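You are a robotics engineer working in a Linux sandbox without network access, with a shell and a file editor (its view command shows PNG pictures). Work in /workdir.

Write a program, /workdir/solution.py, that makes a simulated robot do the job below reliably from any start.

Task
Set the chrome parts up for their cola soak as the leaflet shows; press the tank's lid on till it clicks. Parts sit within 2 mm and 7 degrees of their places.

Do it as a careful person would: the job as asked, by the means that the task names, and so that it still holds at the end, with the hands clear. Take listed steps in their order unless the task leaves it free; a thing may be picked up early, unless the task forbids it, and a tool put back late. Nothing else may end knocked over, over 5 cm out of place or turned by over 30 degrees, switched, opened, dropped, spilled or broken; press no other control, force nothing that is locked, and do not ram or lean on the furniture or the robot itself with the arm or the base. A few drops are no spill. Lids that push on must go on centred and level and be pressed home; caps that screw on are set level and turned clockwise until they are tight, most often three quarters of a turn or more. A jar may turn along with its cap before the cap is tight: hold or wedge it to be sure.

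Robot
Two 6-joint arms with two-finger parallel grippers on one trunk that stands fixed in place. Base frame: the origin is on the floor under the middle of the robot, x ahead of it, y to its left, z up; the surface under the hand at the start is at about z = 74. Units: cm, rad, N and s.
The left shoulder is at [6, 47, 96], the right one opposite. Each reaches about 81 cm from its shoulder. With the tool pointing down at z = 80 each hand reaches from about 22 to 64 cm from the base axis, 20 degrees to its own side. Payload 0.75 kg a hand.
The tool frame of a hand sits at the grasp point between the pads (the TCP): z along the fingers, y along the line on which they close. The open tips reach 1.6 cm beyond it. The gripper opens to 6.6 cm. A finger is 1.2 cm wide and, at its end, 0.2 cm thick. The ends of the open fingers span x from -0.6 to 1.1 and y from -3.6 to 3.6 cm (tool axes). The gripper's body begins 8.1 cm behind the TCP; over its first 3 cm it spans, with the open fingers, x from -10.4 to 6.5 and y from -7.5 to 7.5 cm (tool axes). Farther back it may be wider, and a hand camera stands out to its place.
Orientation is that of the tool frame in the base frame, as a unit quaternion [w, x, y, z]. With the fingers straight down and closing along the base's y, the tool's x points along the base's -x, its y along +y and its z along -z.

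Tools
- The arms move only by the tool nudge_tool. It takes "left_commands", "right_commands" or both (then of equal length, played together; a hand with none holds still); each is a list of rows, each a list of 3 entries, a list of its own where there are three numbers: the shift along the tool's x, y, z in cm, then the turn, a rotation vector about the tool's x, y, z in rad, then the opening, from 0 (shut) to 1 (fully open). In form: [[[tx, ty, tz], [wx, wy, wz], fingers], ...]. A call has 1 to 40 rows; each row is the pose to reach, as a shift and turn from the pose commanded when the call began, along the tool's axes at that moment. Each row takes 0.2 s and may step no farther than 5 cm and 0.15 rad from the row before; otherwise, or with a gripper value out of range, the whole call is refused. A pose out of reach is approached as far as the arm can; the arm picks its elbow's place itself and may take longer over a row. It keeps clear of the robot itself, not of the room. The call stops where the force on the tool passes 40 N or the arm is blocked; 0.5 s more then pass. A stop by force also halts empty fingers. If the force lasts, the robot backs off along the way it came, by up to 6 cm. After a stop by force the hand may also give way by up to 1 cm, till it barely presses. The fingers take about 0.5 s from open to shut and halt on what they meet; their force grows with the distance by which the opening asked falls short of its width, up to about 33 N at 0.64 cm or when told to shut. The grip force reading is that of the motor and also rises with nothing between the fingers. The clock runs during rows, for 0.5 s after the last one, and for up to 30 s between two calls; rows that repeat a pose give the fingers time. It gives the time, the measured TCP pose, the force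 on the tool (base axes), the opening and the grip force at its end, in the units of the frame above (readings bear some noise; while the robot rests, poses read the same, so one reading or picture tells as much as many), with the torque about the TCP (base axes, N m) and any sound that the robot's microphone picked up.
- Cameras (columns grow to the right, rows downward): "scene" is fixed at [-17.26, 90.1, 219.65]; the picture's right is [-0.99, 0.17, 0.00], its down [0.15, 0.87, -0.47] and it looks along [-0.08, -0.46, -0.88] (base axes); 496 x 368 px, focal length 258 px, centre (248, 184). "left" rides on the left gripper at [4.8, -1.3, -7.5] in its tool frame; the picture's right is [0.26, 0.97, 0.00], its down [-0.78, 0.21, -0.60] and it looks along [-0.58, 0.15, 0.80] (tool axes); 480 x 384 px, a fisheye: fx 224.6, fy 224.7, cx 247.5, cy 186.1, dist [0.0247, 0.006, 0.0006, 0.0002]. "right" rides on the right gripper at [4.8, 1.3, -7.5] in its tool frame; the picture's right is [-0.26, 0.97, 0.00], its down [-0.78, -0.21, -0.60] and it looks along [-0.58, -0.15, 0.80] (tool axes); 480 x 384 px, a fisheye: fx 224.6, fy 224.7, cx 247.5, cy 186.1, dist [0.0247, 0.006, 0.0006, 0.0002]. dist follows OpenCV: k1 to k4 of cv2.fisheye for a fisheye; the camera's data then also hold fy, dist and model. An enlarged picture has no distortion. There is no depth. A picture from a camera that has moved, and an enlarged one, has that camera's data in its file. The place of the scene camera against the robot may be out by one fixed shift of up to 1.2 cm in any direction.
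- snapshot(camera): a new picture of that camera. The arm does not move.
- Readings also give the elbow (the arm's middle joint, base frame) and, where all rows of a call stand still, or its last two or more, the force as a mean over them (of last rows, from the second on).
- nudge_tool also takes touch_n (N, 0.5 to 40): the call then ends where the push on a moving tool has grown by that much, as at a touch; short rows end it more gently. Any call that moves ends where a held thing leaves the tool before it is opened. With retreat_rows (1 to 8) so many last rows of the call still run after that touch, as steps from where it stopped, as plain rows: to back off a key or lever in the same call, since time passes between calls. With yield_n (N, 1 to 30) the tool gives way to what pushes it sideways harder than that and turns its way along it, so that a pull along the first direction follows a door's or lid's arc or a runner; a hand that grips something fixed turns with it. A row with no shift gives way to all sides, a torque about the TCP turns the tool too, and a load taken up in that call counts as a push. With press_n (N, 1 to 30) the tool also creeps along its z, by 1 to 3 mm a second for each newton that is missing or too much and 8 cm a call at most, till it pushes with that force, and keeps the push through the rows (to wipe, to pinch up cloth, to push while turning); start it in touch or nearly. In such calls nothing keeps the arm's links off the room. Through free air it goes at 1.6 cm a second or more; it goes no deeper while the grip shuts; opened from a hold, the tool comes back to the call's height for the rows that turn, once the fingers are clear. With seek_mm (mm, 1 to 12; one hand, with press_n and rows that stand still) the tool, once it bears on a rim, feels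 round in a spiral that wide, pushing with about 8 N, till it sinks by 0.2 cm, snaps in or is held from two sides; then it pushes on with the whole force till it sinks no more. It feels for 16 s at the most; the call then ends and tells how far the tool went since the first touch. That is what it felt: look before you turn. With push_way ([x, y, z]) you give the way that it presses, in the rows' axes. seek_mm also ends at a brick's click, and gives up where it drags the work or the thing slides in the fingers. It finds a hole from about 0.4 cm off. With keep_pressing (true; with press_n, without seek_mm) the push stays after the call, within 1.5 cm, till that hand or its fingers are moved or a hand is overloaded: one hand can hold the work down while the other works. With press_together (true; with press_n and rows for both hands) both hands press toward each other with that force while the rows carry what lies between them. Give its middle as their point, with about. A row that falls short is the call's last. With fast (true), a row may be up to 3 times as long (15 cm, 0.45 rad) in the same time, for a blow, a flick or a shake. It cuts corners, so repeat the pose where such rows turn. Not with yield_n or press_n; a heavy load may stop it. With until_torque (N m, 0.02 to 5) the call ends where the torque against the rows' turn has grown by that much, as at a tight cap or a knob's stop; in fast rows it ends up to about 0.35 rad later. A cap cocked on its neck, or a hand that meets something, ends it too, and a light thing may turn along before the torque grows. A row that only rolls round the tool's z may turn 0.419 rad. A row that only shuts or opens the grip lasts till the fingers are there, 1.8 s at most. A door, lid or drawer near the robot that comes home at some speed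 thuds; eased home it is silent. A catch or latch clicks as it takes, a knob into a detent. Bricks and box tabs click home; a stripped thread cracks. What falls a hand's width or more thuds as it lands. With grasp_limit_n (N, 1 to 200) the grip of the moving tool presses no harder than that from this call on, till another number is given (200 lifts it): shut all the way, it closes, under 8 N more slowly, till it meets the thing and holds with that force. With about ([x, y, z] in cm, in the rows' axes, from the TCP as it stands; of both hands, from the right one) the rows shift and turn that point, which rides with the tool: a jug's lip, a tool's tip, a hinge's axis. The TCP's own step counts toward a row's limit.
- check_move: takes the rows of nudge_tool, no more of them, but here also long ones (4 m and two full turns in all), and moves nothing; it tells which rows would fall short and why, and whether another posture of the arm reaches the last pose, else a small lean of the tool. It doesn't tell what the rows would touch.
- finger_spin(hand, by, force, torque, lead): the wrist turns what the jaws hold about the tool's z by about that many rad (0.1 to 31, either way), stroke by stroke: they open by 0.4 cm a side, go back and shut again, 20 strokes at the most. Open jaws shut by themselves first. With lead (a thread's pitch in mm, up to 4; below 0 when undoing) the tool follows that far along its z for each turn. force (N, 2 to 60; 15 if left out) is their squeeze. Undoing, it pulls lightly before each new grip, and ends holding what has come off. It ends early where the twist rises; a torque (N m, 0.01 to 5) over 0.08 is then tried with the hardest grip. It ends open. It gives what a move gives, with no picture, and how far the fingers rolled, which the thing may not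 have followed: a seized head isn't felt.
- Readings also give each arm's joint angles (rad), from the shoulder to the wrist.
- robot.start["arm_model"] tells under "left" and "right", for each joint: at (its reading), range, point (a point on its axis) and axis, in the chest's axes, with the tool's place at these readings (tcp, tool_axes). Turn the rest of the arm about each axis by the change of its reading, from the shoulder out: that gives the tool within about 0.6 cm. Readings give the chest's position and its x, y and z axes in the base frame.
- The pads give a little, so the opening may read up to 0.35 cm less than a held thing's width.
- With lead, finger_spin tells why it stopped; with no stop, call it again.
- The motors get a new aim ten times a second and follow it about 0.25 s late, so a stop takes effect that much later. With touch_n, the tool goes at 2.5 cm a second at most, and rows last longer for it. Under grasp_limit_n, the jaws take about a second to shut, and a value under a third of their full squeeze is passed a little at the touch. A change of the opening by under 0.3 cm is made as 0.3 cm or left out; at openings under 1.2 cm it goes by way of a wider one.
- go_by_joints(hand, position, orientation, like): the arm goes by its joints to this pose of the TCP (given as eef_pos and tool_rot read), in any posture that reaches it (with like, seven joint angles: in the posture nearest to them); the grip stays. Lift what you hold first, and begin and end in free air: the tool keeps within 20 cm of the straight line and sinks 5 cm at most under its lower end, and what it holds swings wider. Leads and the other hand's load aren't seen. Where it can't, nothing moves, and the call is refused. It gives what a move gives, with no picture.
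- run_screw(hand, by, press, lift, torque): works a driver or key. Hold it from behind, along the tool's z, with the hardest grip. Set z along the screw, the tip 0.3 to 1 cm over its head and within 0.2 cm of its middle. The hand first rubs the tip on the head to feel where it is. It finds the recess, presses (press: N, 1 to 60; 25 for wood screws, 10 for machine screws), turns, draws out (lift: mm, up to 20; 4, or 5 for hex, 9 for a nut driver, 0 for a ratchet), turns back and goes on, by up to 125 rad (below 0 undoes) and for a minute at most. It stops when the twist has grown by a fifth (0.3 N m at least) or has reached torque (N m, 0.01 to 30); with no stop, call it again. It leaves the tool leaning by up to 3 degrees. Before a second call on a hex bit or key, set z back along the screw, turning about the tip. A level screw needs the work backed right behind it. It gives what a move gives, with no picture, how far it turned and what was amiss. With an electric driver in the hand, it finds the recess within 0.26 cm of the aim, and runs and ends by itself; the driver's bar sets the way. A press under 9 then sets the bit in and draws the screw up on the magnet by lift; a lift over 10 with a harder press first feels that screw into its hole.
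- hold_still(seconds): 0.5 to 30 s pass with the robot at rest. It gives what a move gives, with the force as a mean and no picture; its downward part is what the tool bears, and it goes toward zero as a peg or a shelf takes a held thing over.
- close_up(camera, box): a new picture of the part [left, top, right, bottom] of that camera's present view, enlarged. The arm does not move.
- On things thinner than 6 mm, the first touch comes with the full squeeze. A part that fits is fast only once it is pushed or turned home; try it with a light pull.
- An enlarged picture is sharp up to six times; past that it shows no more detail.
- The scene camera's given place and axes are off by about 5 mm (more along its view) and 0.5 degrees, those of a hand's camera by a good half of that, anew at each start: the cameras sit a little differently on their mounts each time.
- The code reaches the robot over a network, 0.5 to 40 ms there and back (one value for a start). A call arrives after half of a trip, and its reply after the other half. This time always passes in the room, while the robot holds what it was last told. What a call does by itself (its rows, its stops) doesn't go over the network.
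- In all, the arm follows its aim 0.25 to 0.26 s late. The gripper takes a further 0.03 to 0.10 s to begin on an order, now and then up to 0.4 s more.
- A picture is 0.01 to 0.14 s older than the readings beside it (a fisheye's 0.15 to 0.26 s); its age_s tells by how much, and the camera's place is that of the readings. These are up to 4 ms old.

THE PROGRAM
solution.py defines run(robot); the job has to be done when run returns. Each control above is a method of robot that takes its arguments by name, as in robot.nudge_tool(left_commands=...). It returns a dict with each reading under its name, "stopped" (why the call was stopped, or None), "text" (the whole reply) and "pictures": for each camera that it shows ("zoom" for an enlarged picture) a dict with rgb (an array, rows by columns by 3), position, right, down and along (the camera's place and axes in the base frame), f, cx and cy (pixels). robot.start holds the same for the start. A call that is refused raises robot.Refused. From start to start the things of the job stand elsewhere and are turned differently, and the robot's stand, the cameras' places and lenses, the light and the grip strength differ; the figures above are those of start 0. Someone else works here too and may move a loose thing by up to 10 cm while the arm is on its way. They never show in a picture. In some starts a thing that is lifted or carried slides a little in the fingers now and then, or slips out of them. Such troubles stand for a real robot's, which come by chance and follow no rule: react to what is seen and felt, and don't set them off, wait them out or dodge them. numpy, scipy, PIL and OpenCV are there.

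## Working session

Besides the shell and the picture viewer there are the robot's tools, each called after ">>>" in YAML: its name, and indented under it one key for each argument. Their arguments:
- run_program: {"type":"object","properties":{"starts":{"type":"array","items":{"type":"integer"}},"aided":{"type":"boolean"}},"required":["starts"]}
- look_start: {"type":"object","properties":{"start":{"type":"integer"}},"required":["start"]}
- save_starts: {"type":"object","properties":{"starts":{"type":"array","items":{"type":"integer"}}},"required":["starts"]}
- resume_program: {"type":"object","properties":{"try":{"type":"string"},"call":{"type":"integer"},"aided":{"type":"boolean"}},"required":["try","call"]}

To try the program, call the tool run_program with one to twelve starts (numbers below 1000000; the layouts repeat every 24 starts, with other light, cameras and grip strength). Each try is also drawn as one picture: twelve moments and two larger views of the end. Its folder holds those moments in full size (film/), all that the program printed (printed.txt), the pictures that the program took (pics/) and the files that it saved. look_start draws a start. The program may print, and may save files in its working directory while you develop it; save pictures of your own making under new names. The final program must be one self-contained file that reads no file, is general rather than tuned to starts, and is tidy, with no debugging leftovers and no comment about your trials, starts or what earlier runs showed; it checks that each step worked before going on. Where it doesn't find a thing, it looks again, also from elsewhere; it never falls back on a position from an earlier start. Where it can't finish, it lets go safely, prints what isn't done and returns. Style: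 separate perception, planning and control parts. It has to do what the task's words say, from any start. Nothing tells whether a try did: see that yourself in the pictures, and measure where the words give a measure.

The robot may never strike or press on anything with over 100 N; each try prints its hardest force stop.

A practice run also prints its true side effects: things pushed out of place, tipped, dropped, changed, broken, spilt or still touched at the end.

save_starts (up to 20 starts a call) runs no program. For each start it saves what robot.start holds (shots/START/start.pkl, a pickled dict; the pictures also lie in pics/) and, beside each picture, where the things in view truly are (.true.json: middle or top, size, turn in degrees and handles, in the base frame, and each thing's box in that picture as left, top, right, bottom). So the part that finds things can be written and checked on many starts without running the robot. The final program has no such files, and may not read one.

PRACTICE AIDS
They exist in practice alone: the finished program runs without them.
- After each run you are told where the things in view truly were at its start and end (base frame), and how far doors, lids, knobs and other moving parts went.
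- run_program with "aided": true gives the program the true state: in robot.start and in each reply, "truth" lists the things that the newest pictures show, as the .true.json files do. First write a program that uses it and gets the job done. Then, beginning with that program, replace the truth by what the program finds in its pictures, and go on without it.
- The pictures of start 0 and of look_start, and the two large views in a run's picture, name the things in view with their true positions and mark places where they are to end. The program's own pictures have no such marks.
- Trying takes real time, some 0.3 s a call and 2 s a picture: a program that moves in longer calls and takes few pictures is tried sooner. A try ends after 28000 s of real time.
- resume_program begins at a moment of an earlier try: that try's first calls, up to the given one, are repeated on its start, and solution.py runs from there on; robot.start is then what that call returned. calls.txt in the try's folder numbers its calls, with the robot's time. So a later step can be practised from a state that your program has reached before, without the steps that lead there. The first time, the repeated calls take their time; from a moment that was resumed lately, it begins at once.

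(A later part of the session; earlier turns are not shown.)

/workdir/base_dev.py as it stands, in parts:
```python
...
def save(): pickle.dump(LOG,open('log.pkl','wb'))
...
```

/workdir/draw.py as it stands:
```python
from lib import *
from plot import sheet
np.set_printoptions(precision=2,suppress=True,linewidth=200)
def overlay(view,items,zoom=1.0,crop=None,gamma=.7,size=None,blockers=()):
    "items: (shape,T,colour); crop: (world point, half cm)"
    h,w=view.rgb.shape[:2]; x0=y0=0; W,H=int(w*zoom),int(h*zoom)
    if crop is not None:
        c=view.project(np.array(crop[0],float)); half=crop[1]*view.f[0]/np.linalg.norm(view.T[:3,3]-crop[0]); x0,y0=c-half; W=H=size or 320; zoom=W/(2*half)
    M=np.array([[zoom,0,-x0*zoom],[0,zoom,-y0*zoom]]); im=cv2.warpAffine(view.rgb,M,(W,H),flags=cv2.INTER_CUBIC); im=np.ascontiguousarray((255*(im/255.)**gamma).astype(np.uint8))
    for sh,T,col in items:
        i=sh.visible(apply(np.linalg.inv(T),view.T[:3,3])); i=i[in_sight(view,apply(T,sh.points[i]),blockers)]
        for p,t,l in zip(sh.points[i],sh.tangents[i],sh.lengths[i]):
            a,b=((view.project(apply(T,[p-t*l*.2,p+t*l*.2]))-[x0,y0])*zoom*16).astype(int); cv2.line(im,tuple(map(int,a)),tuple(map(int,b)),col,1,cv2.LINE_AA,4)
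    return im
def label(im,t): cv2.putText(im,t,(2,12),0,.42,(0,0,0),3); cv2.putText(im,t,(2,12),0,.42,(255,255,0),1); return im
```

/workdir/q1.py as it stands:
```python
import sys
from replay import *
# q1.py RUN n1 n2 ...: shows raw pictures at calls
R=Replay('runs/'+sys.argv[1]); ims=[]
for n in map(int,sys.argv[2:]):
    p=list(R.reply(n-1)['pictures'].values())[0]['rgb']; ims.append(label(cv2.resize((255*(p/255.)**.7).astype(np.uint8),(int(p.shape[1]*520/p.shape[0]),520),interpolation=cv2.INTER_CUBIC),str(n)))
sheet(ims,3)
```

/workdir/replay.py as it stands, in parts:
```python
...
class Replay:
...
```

```bash
cd /workdir; ls runs/030_start11 | grep -v ck; grep -n -e TEXT -e STOP runs/030_start*/log.txt | cut -c1-200; cat q10.py; python3 q10.py 030_start11 686 713; cat src/70*
```

```text
calls.txt
film
film.png
fits.pkl
fits0.jpg
fits1.jpg
fits2.jpg
fits3.jpg
fits4.jpg
fits5.jpg
fits6.jpg
fits7.jpg
log.txt
pics
printed.txt
rec.pkl
solution.py
runs/030_start10/log.txt:365:[578] TEXT heard: snap
runs/030_start11/log.txt:551:[911] TEXT heard: snap
runs/030_start14/log.txt:385:[606] TEXT heard: snap
runs/030_start15/log.txt:383:[613] TEXT heard: snap
runs/030_start16/log.txt:415:[657] TEXT heard: snap
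import pickle,sys,numpy as np
np.set_printoptions(precision=2,suppress=True,linewidth=200)
R=pickle.load(open(f'runs/{sys.argv[1]}/rec.pkl','rb'))['rec']
for n in range(int(sys.argv[2]),int(sys.argv[3])):
    name,k,rep=R[n]
    side=k.get('hand') or ('left' if 'left_commands' in k else 'right' if 'right_commands' in k else None)
    if not side or not rep: print(n,name); continue
    c=k.get(side+'_commands')
    print(n,name,side,rep[side+'_eef_pos'],rep[side+'_force'],rep[side+'_opening'],'roll',rep[side+'_joint angles'][6],len(c) if c else '')
    if c and len(sys.argv)>4: print('   ',' '.join('%.1f/%.0f'%(r[0][2],r[1][2]*57.3) for r in c))
686 go_by_joints right [44.33, 4.17, 83.86] [0.5, 0.3, 0.0] 2.82 roll -0.134 
687 go_by_joints right [44.47, 4.33, 83.47] [-5.5, -7.1, 0.2] 2.82 roll -0.129 
688 go_by_joints right [44.66, 4.55, 83.24] [-7.1, -10.8, 0.2] 2.79 roll -0.131 
689 go_by_joints right [44.84, 4.7, 83.26] [-8.9, -9.8, 0.8] 2.79 roll -0.127 
690 go_by_joints right [45.08, 4.86, 83.04] [-8.2, -10.0, -0.5] 2.79 roll -0.148 
691 go_by_joints right [45.27, 5.12, 82.96] [-7.7, -10.2, 0.8] 2.79 roll -0.145 
692 go_by_joints right [45.52, 5.37, 82.91] [-10.1, -11.4, 1.4] 2.79 roll -0.143 
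693 go_by_joints right [45.75, 5.67, 82.94] [-8.9, -12.3, 2.6] 2.79 roll -0.14 
694 go_by_joints right [45.76, 5.66, 82.85] [0.0, -0.8, 6.3] 2.79 roll -0.14 
695 go_by_joints right [45.76, 5.66, 82.85] [0.6, -1.3, 7.3] 2.79 roll -0.138 
696 go_by_joints right [45.76, 5.65, 82.84] [-3.6, -4.0, 6.1] 2.79 roll -0.14 
697 hold_still
698 snapshot
699 nudge_tool right [45.75, 5.64, 85.27] [-0.4, -0.8, -3.8] 2.79 roll -0.133 3
700 nudge_tool right [58.47, -17.44, 78.92] [-1.9, -0.4, 1.3] 2.79 roll -0.686 16
701 nudge_tool right [58.51, -17.53, 78.81] [-6.1, -0.9, 0.7] 2.79 roll -0.686 2
702 go_by_joints right [58.69, -17.55, 77.95] [-2.1, -0.8, 1.0] 2.79 roll -0.677 
703 go_by_joints right [58.68, -17.59, 77.65] [-3.5, -1.5, 1.0] 2.79 roll -0.675 
704 go_by_joints right [58.84, -17.5, 77.58] [0.1, -0.1, 1.0] 2.79 roll -0.679 
705 go_by_joints right [58.7, -17.35, 77.47] [2.2, 1.7, 0.6] 2.79 roll -0.7 
706 go_by_joints right [58.66, -17.45, 77.48] [2.7, 1.8, -3.5] 2.79 roll -0.693 
707 go_by_joints right [58.66, -17.46, 77.47] [-0.3, 0.1, 3.1] 2.79 roll -0.696 
708 go_by_joints right [58.64, -17.48, 77.45] [-3.1, -1.0, -0.9] 2.79 roll -0.691 
709 nudge_tool right [58.74, -17.38, 77.52] [4.2, 3.0, -1.1] 4.6 roll -0.696 3
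710 go_by_joints right [58.86, -17.37, 79.95] [4.3, 1.5, -2.6] 4.6 roll -0.682 
711 nudge_tool right [58.87, -17.33, 84.21] [-1.0, -0.3, -2.3] 4.6 roll -0.644 4
712 nudge_tool right [58.94, -17.39, 84.29] [3.5, 1.3, -1.9] 6.6 roll -0.642 3


# ======================================================================================
# Control: one arm
# ======================================================================================

class Friction:
    """Learns how far each joint rests from its command: a sag, and a play to either side of it."""

    SCATTER = np.array([1.5, 1.3, 1.8, 2.2, 2.4, 2.5]) * 1e-3
    USUAL = np.array([[0, -23, -8, 1, -1, 0], [2.2, 16.5, 4.5, 2.5, 3, 3]]).T * 1e-3
    SPREAD = np.array([[1, 5, 4, 2, 2.5, 1.2], [0.8, 2.5, 2, 1, 1.3, 1.2]]).T * 1e-3

    def __init__(self):
        self.x = self.USUAL.copy()
        self.P = np.array([np.diag(spread ** 2) for spread in self.SPREAD])

    def lead(self, way):
        return self.x[:, 0] + way * self.x[:, 1]

    def forget(self, travel):
        self.P[:, [0, 1], [0, 1]] += self.SPREAD ** 2 * (0.5 * min(travel, 1) + 0.005)

    def learn(self, way, lead, change):
        """A joint that has stayed where it was needs more lead than it had."""
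        for j in np.nonzero(way)[0]:
            h, stuck = np.array([1, way[j]]), change[j] * way[j] < 6e-4
            variance = h @ self.P[j] @ h + self.SCATTER[j] ** 2
            gain = self.P[j] @ h / variance
            self.x[j] += gain * np.clip(lead[j] - h @ self.x[j] + stuck * way[j] * variance ** 0.5, -0.015, 0.015)
            self.P[j] -= np.outer(gain, h @ self.P[j]) * (not stuck)
        self.x = np.clip(self.x, self.USUAL - 2.5 * self.SPREAD, self.USUAL + 2.5 * self.SPREAD)


class Arm:
    """Moves one arm. The joints stick, so each is led past its goal."""

    STIFFNESS = np.array([35000, 35000, 35000, 12000, 12000, 12000])  # N cm per rad

    def __init__(self, robot, side):
        self.robot, self.side, self.sign = robot, side, 1 if side == 'left' else -1
        self.kin = Kinematics(robot.start['arm_model'][side], np.round(robot.start['chest position'], 1))
        self.cal = Calibration(self.kin, side)
        self.friction = Friction()
        self.lens = robot.start['pictures'][side]
        self.gap = FULL_OPENING
        self.q, self.heard = None, ''
        self.read(robot.start)
        self.aim = self.kin.forward(self.q + self.friction.lead(0))

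    def read(self, reply):
        """Takes the readings from a reply; the finer reading of the position sharpens the joint angles."""
        q = np.array(reply[self.side + '_joint angles'], float)[JOINTS]
        J = self.kin.jacobian(q)[:3]
        miss = reply[self.side + '_eef_pos'] - self.kin.forward(q)[:3, 3]
        if self.q is not None:
            self.friction.forget(np.linalg.norm((q - self.q)[1:5]))
        self.q = q + J.T @ np.linalg.solve(J @ J.T + 300 * np.eye(3), miss)
        self.opening = reply[self.side + '_opening']
        self.force = np.array(reply[self.side + '_force'], float)
        self.heard += str(reply.get('heard') or '')
        self.cal.advance(self.q)

    @property
    def T(self):
        return self.cal.tool(self.q)

    def send(self, aims, gaps=None, **options):
        """Plays commanded poses (base frame) as rows, filling in rows where a step is too long."""
        gaps = [self.gap] * len(aims) if gaps is None else gaps
        rows, last = [], self.aim
        for aim, gap in zip(aims, gaps):
            step = difference(aim, last)
            count = int(max(np.linalg.norm(step[:3]) / 4.8, np.linalg.norm(step[3:]) / 0.145)) + 1
            rows += [(moved(last, step * k / count), gap) for k in range(1, count + 1)]
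            last = aim
        for first in range(0, len(rows), 40):
            part = rows[first:first + 40]
            local = [(inv(self.aim) @ aim, gap) for aim, gap in part]
            commands = [[T[:3, 3].tolist(), rot_log(T[:3, :3]).tolist(), float(np.clip(gap / FULL_OPENING, 0, 1))]
                        for T, gap in local]
            reply = self.robot.nudge_tool(**{self.side + '_commands': commands}, **options)
            self.read(reply)
            self.aim, self.gap = part[-1]
            if reply['stopped'] or 'out of reach' in reply['text']:
                self.aim = self.kin.forward(self.q + self.friction.lead(0))
                return reply['stopped'] or 'out of reach'
        return None

    def step(self, goal, way, push=None):
        """A short, exact move to joint readings; way tells for each joint the direction in which it goes.

        push is the downward force (N) with which the tool is to bear on what it may touch; None in free air."""
        start = self.q
        command = goal + self.friction.lead(way) - (push or 0) * self.kin.jacobian(goal)[2] / self.STIFFNESS
        aim = self.kin.forward(command)
        try:
            reply = self.robot.go_by_joints(
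                hand=self.side, position=aim[:3, 3].tolist(), like=np.insert(command, 2, 0).tolist(),
                orientation=np.roll(Rotation.from_matrix(aim[:3, :3]).as_quat(), 1).tolist())
        except self.robot.Refused:
            return self.send([aim] * 2)
        self.read(reply)
        self.aim = aim
        if push is None and not reply['stopped']:
            self.friction.learn(way, command - self.q, self.q - start)
        return reply['stopped']

    def follow(self, path, rest=1):
        """Follows joint readings row by row; returns why the arm stopped short, or None."""
        aims, last, way = [], self.q, np.zeros(6)
        for q in path:
            moving = abs(q - last) > 4e-4
            way = np.where(moving, np.sign(q - last), way)
            last = np.where(moving, q, last)
            aims.append(self.kin.forward(q + self.friction.lead(way)))
        return self.send(aims + aims[-1:] * rest)

    def close_in(self, T, weights, push=None):
        """One exact step toward T by those joints whose move gains more than it scatters."""
        J = weights[:, None] * self.kin.jacobian(self.q)
        miss = difference(T, self.T)
        if np.linalg.norm(miss[:3]) > 6 or np.linalg.norm(miss[3:]) > 0.6:
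            raise Trouble(f'the {self.side} hand is far from where it should be')
        miss *= weights
        scatter = ((J * Friction.SCATTER) ** 2).sum(0)
        options = []
        for used in list(itertools.product((0, 1), repeat=6))[1:]:
            if push is not None and not used[1]:
                continue
            change = np.linalg.solve((J * used).T @ (J * used) + 0.3 * np.eye(6), (J * used).T @ miss)
            options.append((((miss - J @ change) ** 2).sum() + scatter @ used, change))
        change = min(options, key=lambda option: option[0])[1]
        way = np.sign(np.round(change, 6))
        way[1] = 1 if push else way[1]
        return self.step(self.q + change, way, push)

    def sink(self, T, weights, pace=0.2, force=4.5):
        """Goes straight down toward T in short steps, till something bears the tool or it is well under T."""
        push, stalled, height = 0.0, False, self.T[2, 3] - T[2, 3]
        while height > -0.35 and push <= 11:
            ahead = 0 if stalled else np.clip(height, 0.05, pace)
            self.close_in(raised(T, height - ahead), np.r_[weights[:2], 1, weights[3:]], push)
            way, height = height - self.T[2, 3] + T[2, 3], self.T[2, 3] - T[2, 3]
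            stalled = way < 0.3 * pace
            if stalled and push and self.force[2] > force:
                break
            push = push + 2.6 if stalled else max(0.0, push - 2)

    def settle(self, T, tolerance, tries=6, weights=np.array([1, 1, 0.4, 2, 2, 3])):
        """Creeps up on a pose in free air; returns the weighted distance that is left."""
        for attempt in range(tries + 1):
            left = np.linalg.norm(weights * difference(T, self.T))
            if left < tolerance or attempt == tries:
                return left
            self.close_in(T, weights)

    def line(self, T, pace=2.0):
        """Moves the tool straight to T, by about pace cm a row."""
        start = self.T
        step = difference(T, start)
        count = int(max(np.linalg.norm(step[:3]), 30 * np.linalg.norm(step[3:])) / pace) + 1
        return self.follow([self.cal.joints(moved(start, step * k / count)) for k in range(1, count + 1)])

    def swing(self, T, pace=4.0):
        """Goes to T by the joints, keeping the tool's height even."""
        start, goal = self.q, self.cal.joints(T)
        z0 = self.T[2, 3]
        count = int(max(np.linalg.norm(T[:3, 3] - self.T[:3, 3]), 30 * abs(goal - start).max()) / pace * 1.3) + 2
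        path = []
        for s in (1 - np.cos(np.pi * np.arange(1, count + 1) / count)) / 2:
            via = self.cal.tool(start + (goal - start) * s)
            via[2, 3] = max(via[2, 3], z0 + (T[2, 3] - z0) * s)
            path.append(self.cal.joints(via))
        return self.follow(path)

    def relax(self):
        """Takes the lead off all joints, so that the tool stays where it is when the fingers move."""
        self.step(self.q, np.zeros(6), 0)

    def grip(self, gap, **options):
        return self.send([self.aim] * 3, [gap] * 3, **options)

    def park(self):
        """Takes the hand up and back to its own side."""
        home = pose((27, 36 * self.sign, 102), rot_z(-0.5 * self.sign) @ rot_y(np.pi))
        if np.linalg.norm(home[:3, 3] - self.T[:3, 3]) > 6:
            if self.T[2, 3] < CLUTTER_TOP + 3:
                self.line(raised(self.T, CLUTTER_TOP + 4 - self.T[2, 3]))
            self.swing(home)
```

```bash
cd /workdir; python3 - <<'E'
from replay import *
R=Replay('runs/030_start11')
print([(i+1,R.rec[i][0][0],R.rec[i][1]['camera'][0]) for i in range(650,860) if R.rec[i][0] in('close_up','snapshot')])
E
python3 q10.py 030_start11 759 784; cat runs/030_start11/printed.txt | cut -c1-600 | head -30; cat src/60*
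```

```text
[(654, 's', 'r'), (659, 's', 'r'), (676, 's', 'r'), (682, 's', 'r'), (699, 's', 'r'), (718, 's', 'l'), (721, 's', 'l'), (724, 's', 'l'), (727, 's', 'l'), (730, 's', 'l'), (733, 's', 'l'), (736, 's', 'l'), (740, 's', 'r'), (743, 's', 'r'), (746, 's', 'r'), (749, 's', 'r'), (752, 's', 'r'), (755, 's', 'r'), (758, 's', 'r'), (763, 's', 'l'), (782, 's', 'l'), (783, 'c', 'l'), (787, 's', 'l'), (790, 's', 'l'), (793, 's', 'l'), (796, 's', 'l'), (799, 's', 'l'), (802, 's', 'l'), (805, 's', 'l'), (809, 's', 'r'), (812, 's', 'r'), (815, 's', 'r'), (818, 's', 'r'), (821, 's', 'r'), (824, 's', 'r'), (827, 's', 'r'), (832, 's', 'r'), (851, 's', 'r'), (852, 'c', 'r'), (856, 's', 'r'), (857, 'c', 'r')]
759 nudge_tool left [56.62, 14.61, 85.84] [-0.7, 1.1, 1.3] 6.6 roll -2.478 33
760 nudge_tool left [56.28, 14.72, 85.19] [0.3, 0.9, 0.8] 6.6 roll -2.482 2
761 hold_still
762 snapshot
763 nudge_tool left [56.16, 14.75, 85.03] [1.0, 0.1, 1.1] 1.87 roll -2.475 3
764 nudge_tool left [56.22, 14.69, 82.96] [0.8, -0.8, 2.0] 1.87 roll -2.456 2
765 go_by_joints left [56.4, 14.33, 83.41] [-3.4, 2.0, -0.7] 1.87 roll -2.457 
766 go_by_joints left [56.3, 14.44, 81.59] [0.0, 1.0, 1.3] 1.87 roll -2.461 
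767 go_by_joints left [56.38, 14.35, 80.58] [1.0, -0.5, 1.5] 1.87 roll -2.454 
768 go_by_joints left [56.32, 14.39, 80.49] [4.7, -3.5, -0.7] 1.87 roll -2.454 
769 nudge_tool left [56.28, 14.37, 80.48] [0.1, 0.1, -1.0] 0.0 roll -2.454 3
770 nudge_tool left [56.2, 14.41, 80.81] [1.3, -0.8, -3.3] 0.0 roll -2.457 2
771 nudge_tool left [42.7, 9.49, 82.08] [9.3, -2.5, 3.8] 0.0 roll -2.035 23
772 nudge_tool left [42.84, 9.41, 81.99] [-4.5, 15.3, 19.3] 0.0 roll -2.035 3
773 go_by_joints left [42.86, 9.4, 81.98] [4.4, -3.6, 1.1] 0.0 roll -2.035 
774 nudge_tool left [43.05, 9.64, 82.01] [3.3, -2.6, -0.1] 1.89 roll -2.032 3
775 go_by_joints left [43.06, 9.67, 84.31] [1.5, -3.3, -2.0] 1.89 roll -2.047 
776 nudge_tool left [43.08, 9.65, 88.46] [0.1, 0.3, -3.1] 1.89 roll -2.103 4
777 nudge_tool left [43.05, 9.6, 88.58] [-0.7, -1.0, -2.3] 6.6 roll -2.108 3
778 nudge_tool left [40.63, 7.54, 88.71] [4.1, -4.5, -0.7] 6.6 roll -2.225 5
779 nudge_tool left [40.64, 7.56, 88.67] [-1.7, 2.0, 0.3] 6.6 roll -2.232 2
780 hold_still
781 snapshot
782 close_up
783 nudge_tool left [26.81, 36.07, 102.26] [1.4, -0.9, 0.9] 6.6 roll -0.073 35
Trouble: the rack does not show where it should be
Trouble: the tank does not show where it should be
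Trouble: the tank does not show where it should be


# ======================================================================================
# Planning: room to move
# ======================================================================================

CLUTTER_TOP = 83.0  # nothing on or beside the board is higher, save for the leaflet and the can behind it


class Room:
    """The board and the things on and about it."""

    def __init__(self):
        self.board = None
        self.things = []

    def one(self, kind):
        return next((thing for thing in self.things if thing.kind is kind), None)

    def load(self, carrier):
        return [thing for thing in self.things if thing.rides(carrier)]

    def forget(self, thing):
        self.things = [other for other in self.things if other is not thing and not other.rides(thing)]

    def outside(self, points):
        """How far points keep from the leaflet, the robot's stand and what stands beside the board."""
        x, y, z = points.T
        beside = np.minimum(x - 20, np.minimum(self.board.left + 9 - y, y - self.board.right + 1))
        return np.minimum(self.board.near + 32.5 - x, np.maximum(beside, z - CLUTTER_TOP)).min()

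    def above_ground(self, points):
        return (points[:, 2] - self.board.ground(points[:, 0], points[:, 1])).min()

    def gaps(self, parts, ignore=()):
        """The gap between some shapes and each of the things."""
        return np.array([min(gap_between(shape, T, thing.kind.body, thing.T) for shape, T in parts)
                         for thing in self.things if thing not in ignore] + [9.0])

    def crowding(self, tool, gap, ignore=(), least=0.03):
        """What it costs to have a hand at a pose: 0 with room to spare, inf where it touches something."""
        parts = hand_parts(tool, gap)
        fingers, wrist = (np.vstack([apply(T, shape.corners) for shape, T in some]) for some in (parts[:2], parts[2:]))
        if self.above_ground(fingers) < 0.08 or self.above_ground(wrist) < 0.8 or self.outside(np.r_[fingers, wrist]) < 0:
            return np.inf
        gaps = np.minimum(self.gaps(parts[:2], ignore), self.gaps(parts[2:], ignore) - 0.4)
        return np.inf if gaps.min() < least else 3 * (np.maximum(0.5 - gaps, 0) ** 2 / 0.25).sum()

    def route(self, arm, goal):
        """Tool poses from over the arm's present pose to over the goal, only as high as the way calls for."""
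        start, end = arm.q, arm.cal.joints(goal)
        count = int(max(np.linalg.norm(goal[:3, 3] - arm.T[:3, 3]), 20 * abs(end - start).max()) / 2.2) + 2
        load = self.load(arm)
        vias, heights = [], []
        for s in (1 - np.cos(np.linspace(0, np.pi, count + 1))) / 2:
            via = arm.cal.tool(start + (end - start) * s)
            via[2, 3] = arm.T[2, 3] + (goal[2, 3] - arm.T[2, 3]) * s
            for _ in range(40):
                parts = hand_parts(via, arm.gap) + [(thing.kind.body, via @ inv(arm.T) @ thing.T) for thing in load]
                points = np.vstack([apply(T, shape.corners) for shape, T in parts])
                lack = 1.5 - min(self.above_ground(points), self.gaps(parts, load).min())
                lack = lack if load else max(lack, CLUTTER_TOP - points[:, 2].min())
                if lack < 0.01:
                    break
                via = raised(via, max(lack, 0.4))
            vias.append(via)
            heights.append(via[2, 3])
        heights = ndimage.maximum_filter1d(heights, 5)
        heights = np.minimum(np.maximum.accumulate(heights), np.maximum.accumulate(heights[::-1])[::-1])
        return [raised(via, height - via[2, 3]) for via, height in zip(vias, heights)]
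```

View /workdir/runs/030_start11/film.png

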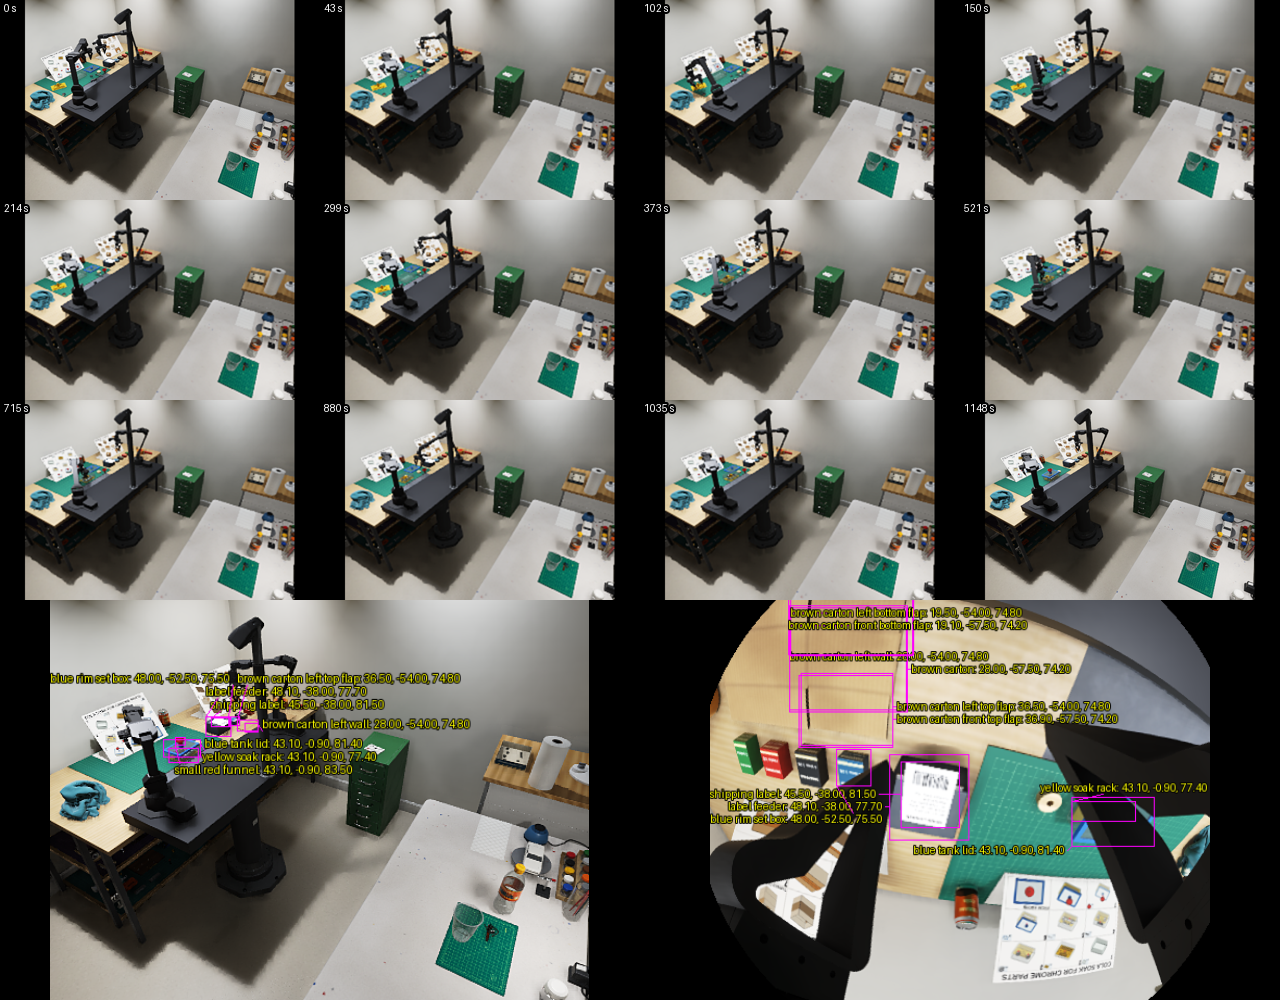

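```bash
cd /workdir; python3 q1.py 030_start11 682 699 724 727 763 782; python3 -c "
from PIL import Image
im=Image.open('/workdir/v/a.png'); im.resize((im.width*3//4,im.height*3//4)).save('/workdir/v/a.png')"
```

```text
(no output)
```

View /workdir/v/a.png

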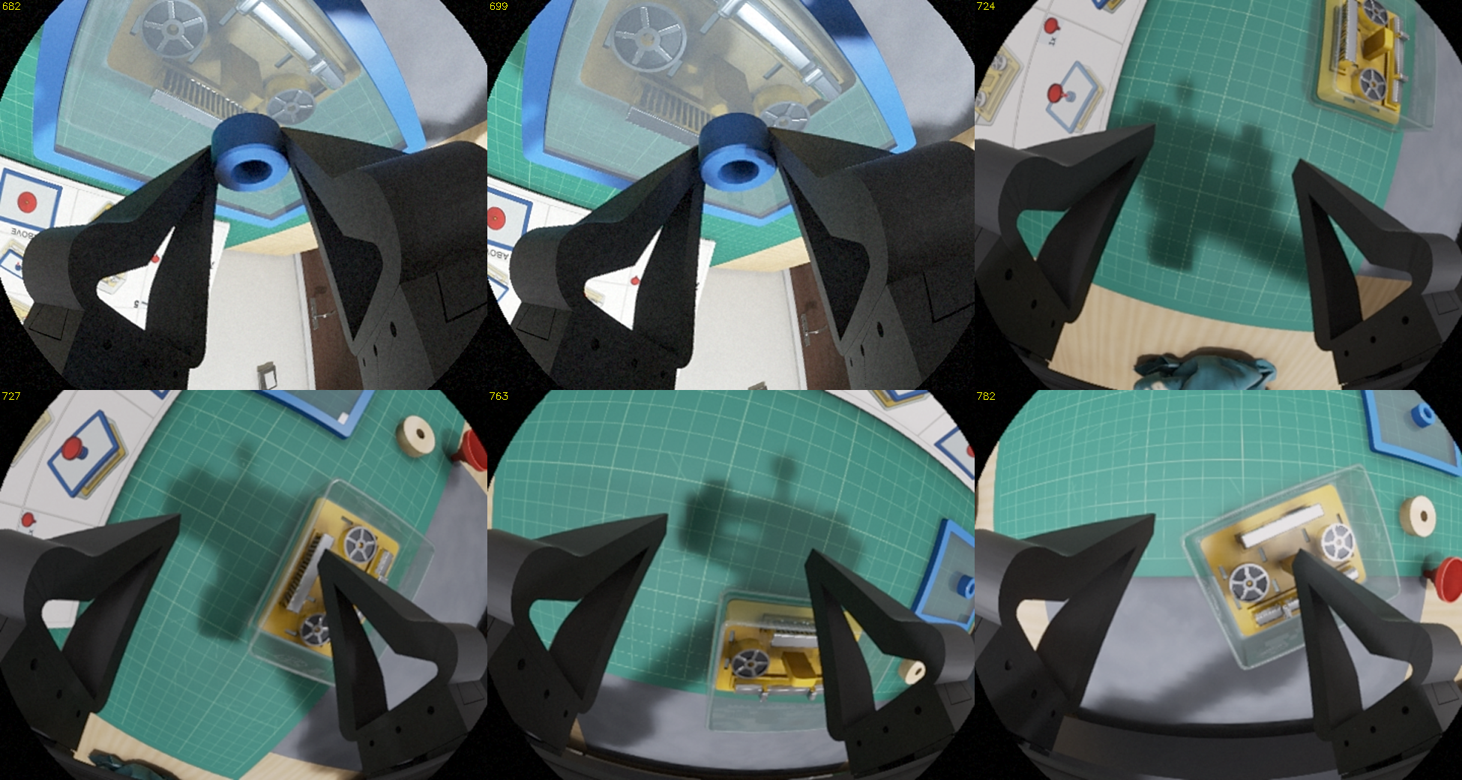

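```bash
cd /workdir; for r in 027_start2 030_start10 030_start11 030_start14 030_start15 030_start16; do echo $r; awk '/close_lid/{f=1} f' runs/$r/log.txt | grep -e 'height lid' -e pressed -e 'sunk' -e close_lid | head -12| cut -c1-170; done; cat src/40*
```

```text
027_start2
[511] close_lid right lid lid
[537] sunk 0.42 0.1 0.0 4.4 | 0.2 0.2 4.2 p2.6 F9
[540] height lid 0.90 (5.4 1.4 4.4 mm; -0.7 3.6 -0.5 deg)
[560] sunk 0.41 -0.6 0.3 4.3 | -0.6 0.4 4.1 p2.6 F5
[563] height lid 0.89 (0.4 2.8 4.8 mm; -2.5 -0.5 -0.0 deg)
[582] sunk 0.21 -0.3 0.8 2.3 | -0.3 0.7 2.1 p2.6 F6
[585] height lid 0.41 (0.6 0.6 2.4 mm; -0.9 0.3 -0.1 deg)
[588] pressed 0.5 0.9 1.9 p6.0 F10 | 0.5 0.6 1.4 p10.0 F13 | 0.2 0.2 0.4 p14.0 F16
[640] sunk 0.08 1.0 -0.5 19.0 | -0.5 0.7 16.0 | 0.1 -0.3 14.2 | -0.7 0.0 10.6 | -0.0 -0.2 7.6 | -0.8 -0.1 4.3 | -0.4 -0.3 1.6 | 0.2 -0.5 1.4 | 0.2 -0.5 0.8 p2.6 F5 | 0.2 
030_start10
[541] close_lid right lid lid
[571] sunk 0.25 0.5 0.7 2.6 | 0.6 0.8 2.5 p2.6 F2 | 0.7 0.6 2.5 p5.2 F5
[573] height lid 0.34 (0.3 -0.1 2.6 mm; 0.2 0.4 0.4 deg)
[578] pressed 0.3 -0.1 2.6 p6.0 F8 | 0.2 -0.1 2.5 p10.0 F11 | 0.4 0.1 2.3 p14.0 F15 | 0.5 -0.2 2.2 p18.0 F18 | 0.3 -0.2 1.3 p22.0 F20
[626] sunk 0.10 0.7 -0.2 21.3 | 0.9 -0.3 20.8 | -0.6 0.9 16.7 p2.6 F0 | -0.5 0.3 14.4 p0.6 F1 | 0.0 0.3 12.6 | -0.3 0.4 9.6 | 0.4 -0.3 8.4 | 0.4 -0.4 7.9 | -0.4 0.2 5.3 p
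030_start11
[625] close_lid right lid lid
[652] sunk 0.37 0.2 -0.1 4.0 | 0.5 0.1 3.7 p2.6 F8
[654] height lid 0.81 (-0.0 0.0 4.3 mm; 2.5 0.0 0.4 deg)
[674] sunk 0.62 0.1 0.1 6.3 | 0.1 0.1 6.3 p2.6 F4 | 0.2 0.2 6.2 p5.2 F7
[676] height lid 0.88 (-1.7 0.1 6.5 mm; -0.2 -1.6 0.4 deg)
[697] sunk 0.17 -0.2 0.2 1.8 | -0.2 0.2 1.7 | -0.3 0.0 1.7 p2.6 F6
[708] sunk 0.05 -0.1 -0.9 2.2 | 1.6 -0.0 1.5 | 0.3 1.5 0.4 | -0.2 0.5 0.6 | -0.2 0.4 0.5 p2.6 F3
[874] close_lid right lid lid
[903] sunk 0.16 -0.7 -0.4 2.8 | -0.1 -0.6 2.2 | 0.2 -0.0 1.9 | 0.4 -0.1 1.7 p2.6 F4 | 0.3 -0.1 1.6 p5.2 F6
[906] height lid 0.19 (0.4 0.1 1.8 mm; -0.0 0.1 -0.0 deg)
[911] pressed 0.3 0.1 1.8 p6.0 F7 | 0.4 0.1 1.7 p10.0 F12 | 0.5 0.2 1.5 p14.0 F14 | 0.5 0.2 1.5 p18.0 F18 | 0.7 -0.3 0.4 p22.0 F19
[960] sunk 0.02 0.2 0.4 18.7 | 0.2 0.7 17.3 | 0.2 0.2 14.7 | 0.9 0.9 14.4 | 0.3 0.1 11.9 p2.6 F0 | 0.5 -0.7 8.9 p0.6 F1 | 0.4 -0.2 7.0 | 0.5 -0.5 4.4 | -0.0 -0.5 3.2 | 0.
030_start14
[551] close_lid right lid lid
[577] sunk 0.49 0.3 0.3 4.9 | 0.2 0.1 4.9 p2.6 F6
[579] height lid 0.80 (-0.4 -3.5 4.4 mm; 2.3 0.3 0.1 deg)
[600] sunk 0.09 -0.1 -0.3 1.0 | -0.2 -0.4 0.9 p2.6 F6
[602] height lid 0.15 (-0.1 0.1 0.8 mm; -0.2 0.3 -0.1 deg)
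[606] pressed -0.1 0.1 0.8 p6.0 F9 | 0.0 0.3 0.8 p10.0 F12 | 0.1 0.4 0.6 p14.0 F16 | -0.1 0.1 -0.2 p18.0 F18
[658] sunk -0.05 0.8 0.7 22.1 | -0.8 -1.3 17.7 p2.6 F-1 | 1.6 0.8 16.9 p0.6 F2 | 1.3 -0.7 14.6 | 1.4 -0.5 13.1 | 1.7 -1.2 10.9 | 1.5 -0.8 8.5 | 1.6 -0.3 6.7 | 1.3 -1.2 4.
030_start15
[580] close_lid right lid lid
[606] sunk 0.15 -0.2 -0.7 1.8 | -0.1 -0.8 1.5 p2.6 F6
[608] height lid 0.30 (1.1 0.6 1.9 mm; -0.7 -0.0 0.3 deg)
[613] pressed 1.0 0.2 1.0 p6.0 F8 | 0.9 0.1 0.9 p10.0 F10 | 0.9 0.2 0.7 p14.0 F15 | 1.0 0.1 0.7 p18.0 F17 | 1.0 0.0 -0.3 p22.0 F20
[667] sunk 0.12 -0.4 -0.3 20.9 | -0.1 0.7 18.6 | -0.3 -0.4 16.6 | -0.1 0.2 15.1 | 0.8 0.0 13.7 | 0.2 0.0 11.1 | 0.1 0.2 9.9 | 0.0 0.0 9.0 | 0.1 0.3 8.2 | 0.1 0.2 6.7 | 0.
030_start16
[623] close_lid right lid lid
[649] sunk 0.20 0.2 -0.2 3.3 | 0.5 0.0 3.3 | 0.4 0.0 3.2 p2.6 F2 | 0.4 -0.0 2.1 p5.2 F5 | 0.5 0.1 2.0 p3.2 F6
[652] height lid 0.19 (0.2 -0.3 1.7 mm; 0.1 -0.1 -0.2 deg)
[657] pressed 0.3 -0.2 1.7 p6.0 F7 | 0.4 -0.3 1.6 p10.0 F10 | 0.5 -0.2 1.5 p14.0 F15 | 0.6 -0.1 1.5 p18.0 F17 | 0.6 -0.0 0.5 p22.0 F19
[709] sunk -0.00 0.9 1.4 21.3 | -0.6 -0.2 19.0 p2.6 F1 | -0.2 0.2 16.4 p0.6 F1 | -0.2 -0.1 14.0 | -0.2 -0.0 12.5 | 0.3 0.9 11.8 | -0.1 0.0 10.2 | -0.2 -0.1 9.0 | -0.4 -0.


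# ======================================================================================
# Perception: finding things
# ======================================================================================

def colour_masks(rgb):
    """For each colour of the job, which pixels have it."""
    r, g, b = np.moveaxis(np.asarray(rgb, np.float32) + 4, -1, 0)
    green = (g > 1.22 * r) & (g > 1.03 * b)
    return dict(green=green, yellow=(r > 1.9 * b) & (g > 1.5 * b) & (r > 0.9 * g), red=(r > 1.7 * g) & (r > 1.7 * b),
                blue=(b > 1.15 * r) & (b > 1.1 * g), wood=(r > 1.05 * b) & (r > 0.97 * g) & (r < 1.7 * g),
                grey=~green & (np.maximum(r, g) < 1.45 * b) & (b < 1.45 * r), glass=g > 0.97 * r)


def sight_mask(view):
    """1 where a picture shows the room, 0 where it shows the hand or lies outside the lens's circle."""
    height, width = view.rgb.shape[:2]
    uv = np.dstack(np.meshgrid(np.arange(1.5, width, 4), np.arange(1.5, height, 4)))
    seen = in_sight(view, apply(view.T, 30 * view.rays(uv.reshape(-1, 2)))).reshape(uv.shape[:2])
    return cv2.resize(cv2.erode(seen.astype(np.float32), np.ones((3, 3))), (width, height))


def edge_directions(view, mask, faint):
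    """A picture's edges as the cosine and sine of twice their bearing in the world.

    Edges within the board's green count for little, unless faint edges are looked for."""
    features = edge_features(view)
    gx, gy = (cv2.Sobel(features, cv2.CV_32F, *order, scale=0.25) for order in ((1, 0), (0, 1)))
    a, b = (gx * gx - gy * gy).sum(2), 2 * (gx * gy).sum(2)
    rise = np.sqrt(np.hypot(a, b))
    row, col = np.nonzero(rise > 0.03)
    uv, angle = np.stack([col, row], 1), 0.5 * np.arctan2(b, a)[row, col]
    normal = np.stack([np.cos(angle), np.sin(angle)], 1)
    around = [ndimage.map_coordinates(rise, (uv + side * normal).T[::-1], order=1) for side in (1, -1)]
    peak = rise[row, col] >= np.maximum(*around)
    uv, normal, row, col = uv[peak], normal[peak], row[peak], col[peak]
    strength = view.heed[row, col] / (1 + ((0.07 if faint else 0.16) / rise[row, col]) ** 2)
    if not faint:
        green = colour_masks(cv2.blur(view.rgb, (2, 2)))['green'].astype(np.uint8)
        strength *= 1 - 0.75 * cv2.erode(green, np.ones((5, 5), np.uint8))[row, col]
    plane = np.cross(view.rays(uv), view.rays(uv + normal[:, ::-1] * [1, -1])) @ view.T[:3, :3].T
    bearing = 2 * np.arctan2(plane[:, 0], -plane[:, 1])
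    field = np.zeros(rise.shape + (2,), np.float32)
    field[row, col] = np.stack([np.cos(bearing), np.sin(bearing)], 1) * (strength * (mask[row, col] > 0.9))[:, None]
    blur = np.clip(0.17 * view.f[0] / (view.T[2, 3] - BOARD_Z), 1.5, 6)
    field = (cv2.GaussianBlur(field, (0, 0), blur) - cv2.GaussianBlur(field, (0, 0), 3.5 * blur)) * 3.2 * blur
    return field / np.maximum(1, np.linalg.norm(field, axis=2, keepdims=True))


class Overhead:
    """Several views merged as seen from above, at any height over the ground."""

    CELL = 0.25

    def __init__(self, views, board):
        self.views, self.masks = views, [sight_mask(view) for view in views]
        x, y = np.meshgrid(np.arange(20, board.near + 34, self.CELL),
                           np.arange(board.right - 3, board.left + 10, self.CELL), indexing='ij')
        self.spots = np.dstack([x, y, board.ground(x, y, 3)])
        self.edges = {faint: [edge_directions(view, mask, faint) for view, mask in zip(views, self.masks)]
                      for faint in (False, True)}
        self.colours = [colour_masks(cv2.blur(view.rgb, (2, 2))) for view in views]
        self.layers = {}

    def merge(self, images, height):
        points = (self.spots + height * UP).astype(np.float32)
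        total = 0
        for view, mask, image in zip(self.views, self.masks, images):
            rays = points - view.T[:3, 3].astype(np.float32)
            uv = view.pixels(rays @ view.T[:3, :3].astype(np.float32)).astype(np.float32)
            values = cv2.remap(np.dstack([np.atleast_3d(image) * mask[..., None], mask]), uv, None, cv2.INTER_LINEAR)
            total += values * np.clip(-unit(rays)[..., 2:] * 2.5 - 1.3, 0, 1)
        return total[..., :-1] / (total[..., -1:] + 0.25)

    def layer(self, level, faint):
        if (level, faint) not in self.layers:
            self.layers[level, faint] = self.merge(self.edges[faint], level * 0.5)
        return self.layers[level, faint]

    def coloured(self, colour, height):
        """The spots near which the colour shows at that height."""
        share = self.merge([masks[colour] for masks in self.colours], height)[..., 0]
        return ndimage.maximum_filter(ndimage.uniform_filter(share, 3), 11) > 0.3

    def matches(self, kind, rest, free, count):
        """The best poses of a thing that rests in a given way, among the spots that are free."""
        shape, rest = kind.shape, resting(kind.body, rest)
        index = shape.visible(apply(inv(rest), [0.01, 0.02, 40]))
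        points, tangents = apply(rest, shape.points[index]), shape.tangents[index] @ rest[:3, :3].T
        allowed = free & self.coloured(kind.colour, 0.8 * points[:, 2].max())
        if not allowed.any():
            return []
        weights = shape.lengths[index] * np.hypot(tangents[:, 0], tangents[:, 1])
        levels = np.round(points[:, 2] / 0.5).astype(int)
        radius = np.hypot(points[:, 0], points[:, 1]).max()
        half = int(radius / self.CELL) + 2
        window = tuple(slice(max(0, cells.min() - half), cells.max() + half) for cells in np.nonzero(allowed))
        period = kind.period if abs(rest[2, 2]) > 0.99 else 2 * np.pi
        yaws = np.linspace(0, period, int(period * radius / 0.4) + 1, endpoint=False)
        scores = np.zeros((len(yaws),) + allowed[window].shape, np.float32)
        for score, yaw in zip(scores, yaws):
            cells = np.round(points @ rot_z(yaw).T / self.CELL).astype(int) + half
            bearing = 2 * (np.arctan2(tangents[:, 1], tangents[:, 0]) + yaw)
            for level in set(levels):
                layer = self.layer(level, kind.colour == 'glass')[window]
                for channel, part in enumerate((np.cos(bearing), np.sin(bearing))):
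                    kernel = np.zeros((2 * half + 1,) * 2, np.float32)
                    np.add.at(kernel, (cells[:, 0], cells[:, 1]), part * weights * (levels == level) / weights.sum())
                    score += cv2.filter2D(layer[..., channel], -1, kernel, borderType=cv2.BORDER_CONSTANT)
        best = scores.max(0) * allowed[window]
        peaks = np.argwhere((best == ndimage.maximum_filter(best, 9)) & (best > 0.08))
        peaks = sorted(map(tuple, peaks), key=lambda cell: -best[cell])[:count]
        return [pose(self.spots[window][i, j], rot_z(yaws[scores[:, i, j].argmax()])) @ rest for i, j in peaks]


class Board:
    """The green board's near and side edges, found in the views, and the height of the ground."""

    def __init__(self, views, origin):
        self.origin = origin
        x, y = np.meshgrid(origin[0] + np.arange(21, 69, GRID_PITCH), origin[1] + np.arange(-59, 60, GRID_PITCH),
                           indexing='ij')
        points = np.dstack([x, y, np.full(x.shape, BOARD_Z)]).reshape(-1, 3)
        votes = np.zeros(len(points))
        for view in views:
            seen = in_sight(view, points) & (unit(view.T[:3, 3] - points)[:, 2] > 0.5)
            green = colour_masks(sample(cv2.blur(view.rgb, (5, 5)), view.project(points[seen])[:, None])[:, 0])['green']
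            votes[seen] += np.where(green, 1, -0.6)
        votes = np.sign(votes).reshape(x.shape)
        near = np.cumsum(votes[::-1, abs(y[0]) < 25].sum(1))[::-1].argmax()
        right = np.convolve(votes[near:].sum(0), np.ones(int(BOARD_WIDTH / GRID_PITCH)), 'valid').argmax()
        self.near, self.right = x[near, 0] - GRID_PITCH / 2, y[0, right] - GRID_PITCH / 2
        self.left = self.right + BOARD_WIDTH

    def mute(self, view):
        """Keeps the board's own edges in a picture from being taken for those of a thing."""
        corners = np.array([(70, self.left), (self.near, self.left), (self.near, self.right), (70, self.right)])
        border = np.vstack([np.linspace(a, b, 80) for a, b in zip(corners, corners[1:])])
        for z in (BOARD_Z, TABLE_Z):
            points = np.c_[border, np.full(len(border), z)]
            shown = apply(inv(view.T), points)[:, 2] > 2
            widths = 2 + 0.08 * view.f[0] / np.linalg.norm(points - view.T[:3, 3], axis=1)
            uv = np.round(view.project(points)).astype(int).tolist()
            for k in np.nonzero(shown[1:] & shown[:-1])[0]:
                cv2.line(view.heed, uv[k], uv[k + 1], 0, int(widths[k]))

    def beyond(self, x, y):
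        """How far a spot lies outside the board; below zero on it."""
        return np.maximum(self.near - x, np.maximum(y - self.left, self.right - y))

    def ground(self, x, y, ramp=1e-3):
        return BOARD_Z + (TABLE_Z - BOARD_Z) * np.clip(self.beyond(x, y) / ramp, 0, 1)

    def astride(self, shape, T):
        """Whether a shape lies across the board's edge, or nearly."""
        x, y, _ = apply(T, shape.corners).T
        return np.ptp(np.sign(self.beyond(x, y) + [[-0.8], [0.8]])) > 0

    def rested(self, shape, T):
        """T lowered and tilted till the shape rests on the ground, over the board's edge as the case may be."""
        points = apply(T, np.vstack([shape.corners, shape.points]))
        arms = points[:, :2] - apply(T, shape.middle)[:2]
        lifts = self.ground(points[:, 0], points[:, 1]) - points[:, 2]
        low = points[:, 2] < points[:, 2].min() + 0.7
        arms, lifts = arms[low], lifts[low]
        if np.ptp(self.ground(points[low, 0], points[low, 1])) > 0.3:
            plane = linprog([1, 0, 0], -np.c_[np.ones(len(arms)), arms], -lifts,
                            bounds=[(None, None), (-0.35, 0.35), (-0.35, 0.35)]).x
            foot = np.r_[apply(T, shape.middle)[:2], points[:, 2].min()]
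            return pose(foot + [0, 0, plane[0]], rot_exp([plane[2], -plane[1], 0])) @ shifted(T, -foot)
        return shifted(T, [0, 0, lifts.max()])
```

```bash
cd /workdir; for r in 030_start10 030_start11 030_start14 030_start15 030_start16; do echo $r; awk '/close_lid/{f=1} f' runs/$r/log.txt | awk '/take_stock/{g=1} /close_lid/{g=0} !g' | grep -e 'height lid' -e pushed | grep -v "^\[6[4-9][0-9]\].*XXX" | python3 -c "
import sys,re,numpy as np
P=[]
for l in sys.stdin:
    if 'pushed' in l:
        v=list(map(float,re.findall(r'-?\d+\.?\d*',l[l.index('('):]))); P.append(v)
    else:
        P=np.array(P[-8:]); print('  xy',' '.join('%.1f,%.1f'%tuple(10*(p[6:8]-P[0,6:8])) for p in P),'| lag',P[4,:2],'dz',P[:,2],'yaw',P[-3:,5]); print('    ',l.strip()); P=[]
"; done
```

```text
030_start10
  xy 0.0,0.0 -1.7,0.7 -3.6,1.6 -3.8,1.5 -4.3,1.3 -5.1,1.6 -5.1,1.2 -5.4,1.3 | lag [ 5.5 -4.2] dz [-1.3 -1.4 -1.2 -1.   0.1 -0.2 -1.5 -0. ] yaw [-0.7 -0.7 -0.5]
     [573] height lid 0.34 (0.3 -0.1 2.6 mm; 0.2 0.4 0.4 deg)
030_start11
  xy 0.0,0.0 -1.4,0.7 -1.5,0.7 -1.5,0.6 -2.1,1.3 -2.4,1.5 -2.8,2.1 -2.6,2.6 | lag [ 4.6 -4. ] dz [-1.  -1.6 -1.3 -1.1 -0.7 -0.7 -0.   1.2] yaw [-0.5 -0.8 -1.1]
     [654] height lid 0.81 (-0.0 0.0 4.3 mm; 2.5 0.0 0.4 deg)
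  xy 0.0,0.0 1.7,-2.2 1.8,-1.9 1.7,-2.2 1.6,-2.6 2.3,-2.6 2.5,-3.1 3.1,-3.0 | lag [-5.2  4. ] dz [-1.8 -0.7  1.1  1.   0.3  0.9  1.3  3.2] yaw [-0.1 -0.1  0.1]
     [676] height lid 0.88 (-1.7 0.1 6.5 mm; -0.2 -1.6 0.4 deg)
  xy 0.0,0.0 -2.3,1.4 -2.5,1.2 -2.5,1.3 -3.2,2.5 -3.4,3.1 -4.1,3.4 -4.2,3.8 | lag [ 4.6 -3. ] dz [ 0.4 -1.1 -1.1 -0.8  1.7  1.   0.5  0.6] yaw [-0.2 -0.2 -0.3]
     [906] height lid 0.19 (0.4 0.1 1.8 mm; -0.0 0.1 -0.0 deg)
030_start14
  xy 0.0,0.0 -2.9,0.8 -3.8,-0.4 -4.1,-0.7 -5.0,-1.5 -5.6,-1.2 -6.3,-1.8 -6.5,-1.9 | lag [ 4.8 -4.5] dz [-1.4 -0.2 -0.6 -0.3  1.   1.4  0.3  2.1] yaw [-0.6 -0.5 -0.7]
     [579] height lid 0.80 (-0.4 -3.5 4.4 mm; 2.3 0.3 0.1 deg)
  xy 0.0,0.0 1.8,-1.4 2.0,-1.4 2.2,-1.4 2.8,-1.9 3.8,-2.7 4.3,-2.8 4.5,-3.0 | lag [-5.5  3.7] dz [-1.2 -1.3 -0.8 -0.5 -0.8 -1.3 -1.3 -1.7] yaw [0.3 0.4 0.4]
     [602] height lid 0.15 (-0.1 0.1 0.8 mm; -0.2 0.3 -0.1 deg)
030_start15
  xy 0.0,0.0 -2.8,2.0 -3.4,3.9 -3.5,4.3 -3.6,4.9 -4.0,5.5 -4.1,5.6 -3.8,6.7 | lag [ 4.7 -4.1] dz [ 0.5 -0.9 -0.4 -1.2 -1.5 -1.9 -1.6 -1.1] yaw [-0.8 -0.8 -0.6]
     [608] height lid 0.30 (1.1 0.6 1.9 mm; -0.7 -0.0 0.3 deg)
030_start16
  xy 0.0,0.0 -1.9,1.7 -2.6,1.6 -2.7,1.5 -2.8,1.9 -4.3,2.3 -4.9,2.6 -5.4,2.4 | lag [ 5.2 -3.8] dz [-0.9  1.7  1.2  1.3  1.1  0.1  0.3  1.1] yaw [-0.4 -0.4 -0.3]
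     [652] height lid 0.19 (0.2 -0.3 1.7 mm; 0.1 -0.1 -0.2 deg)
```

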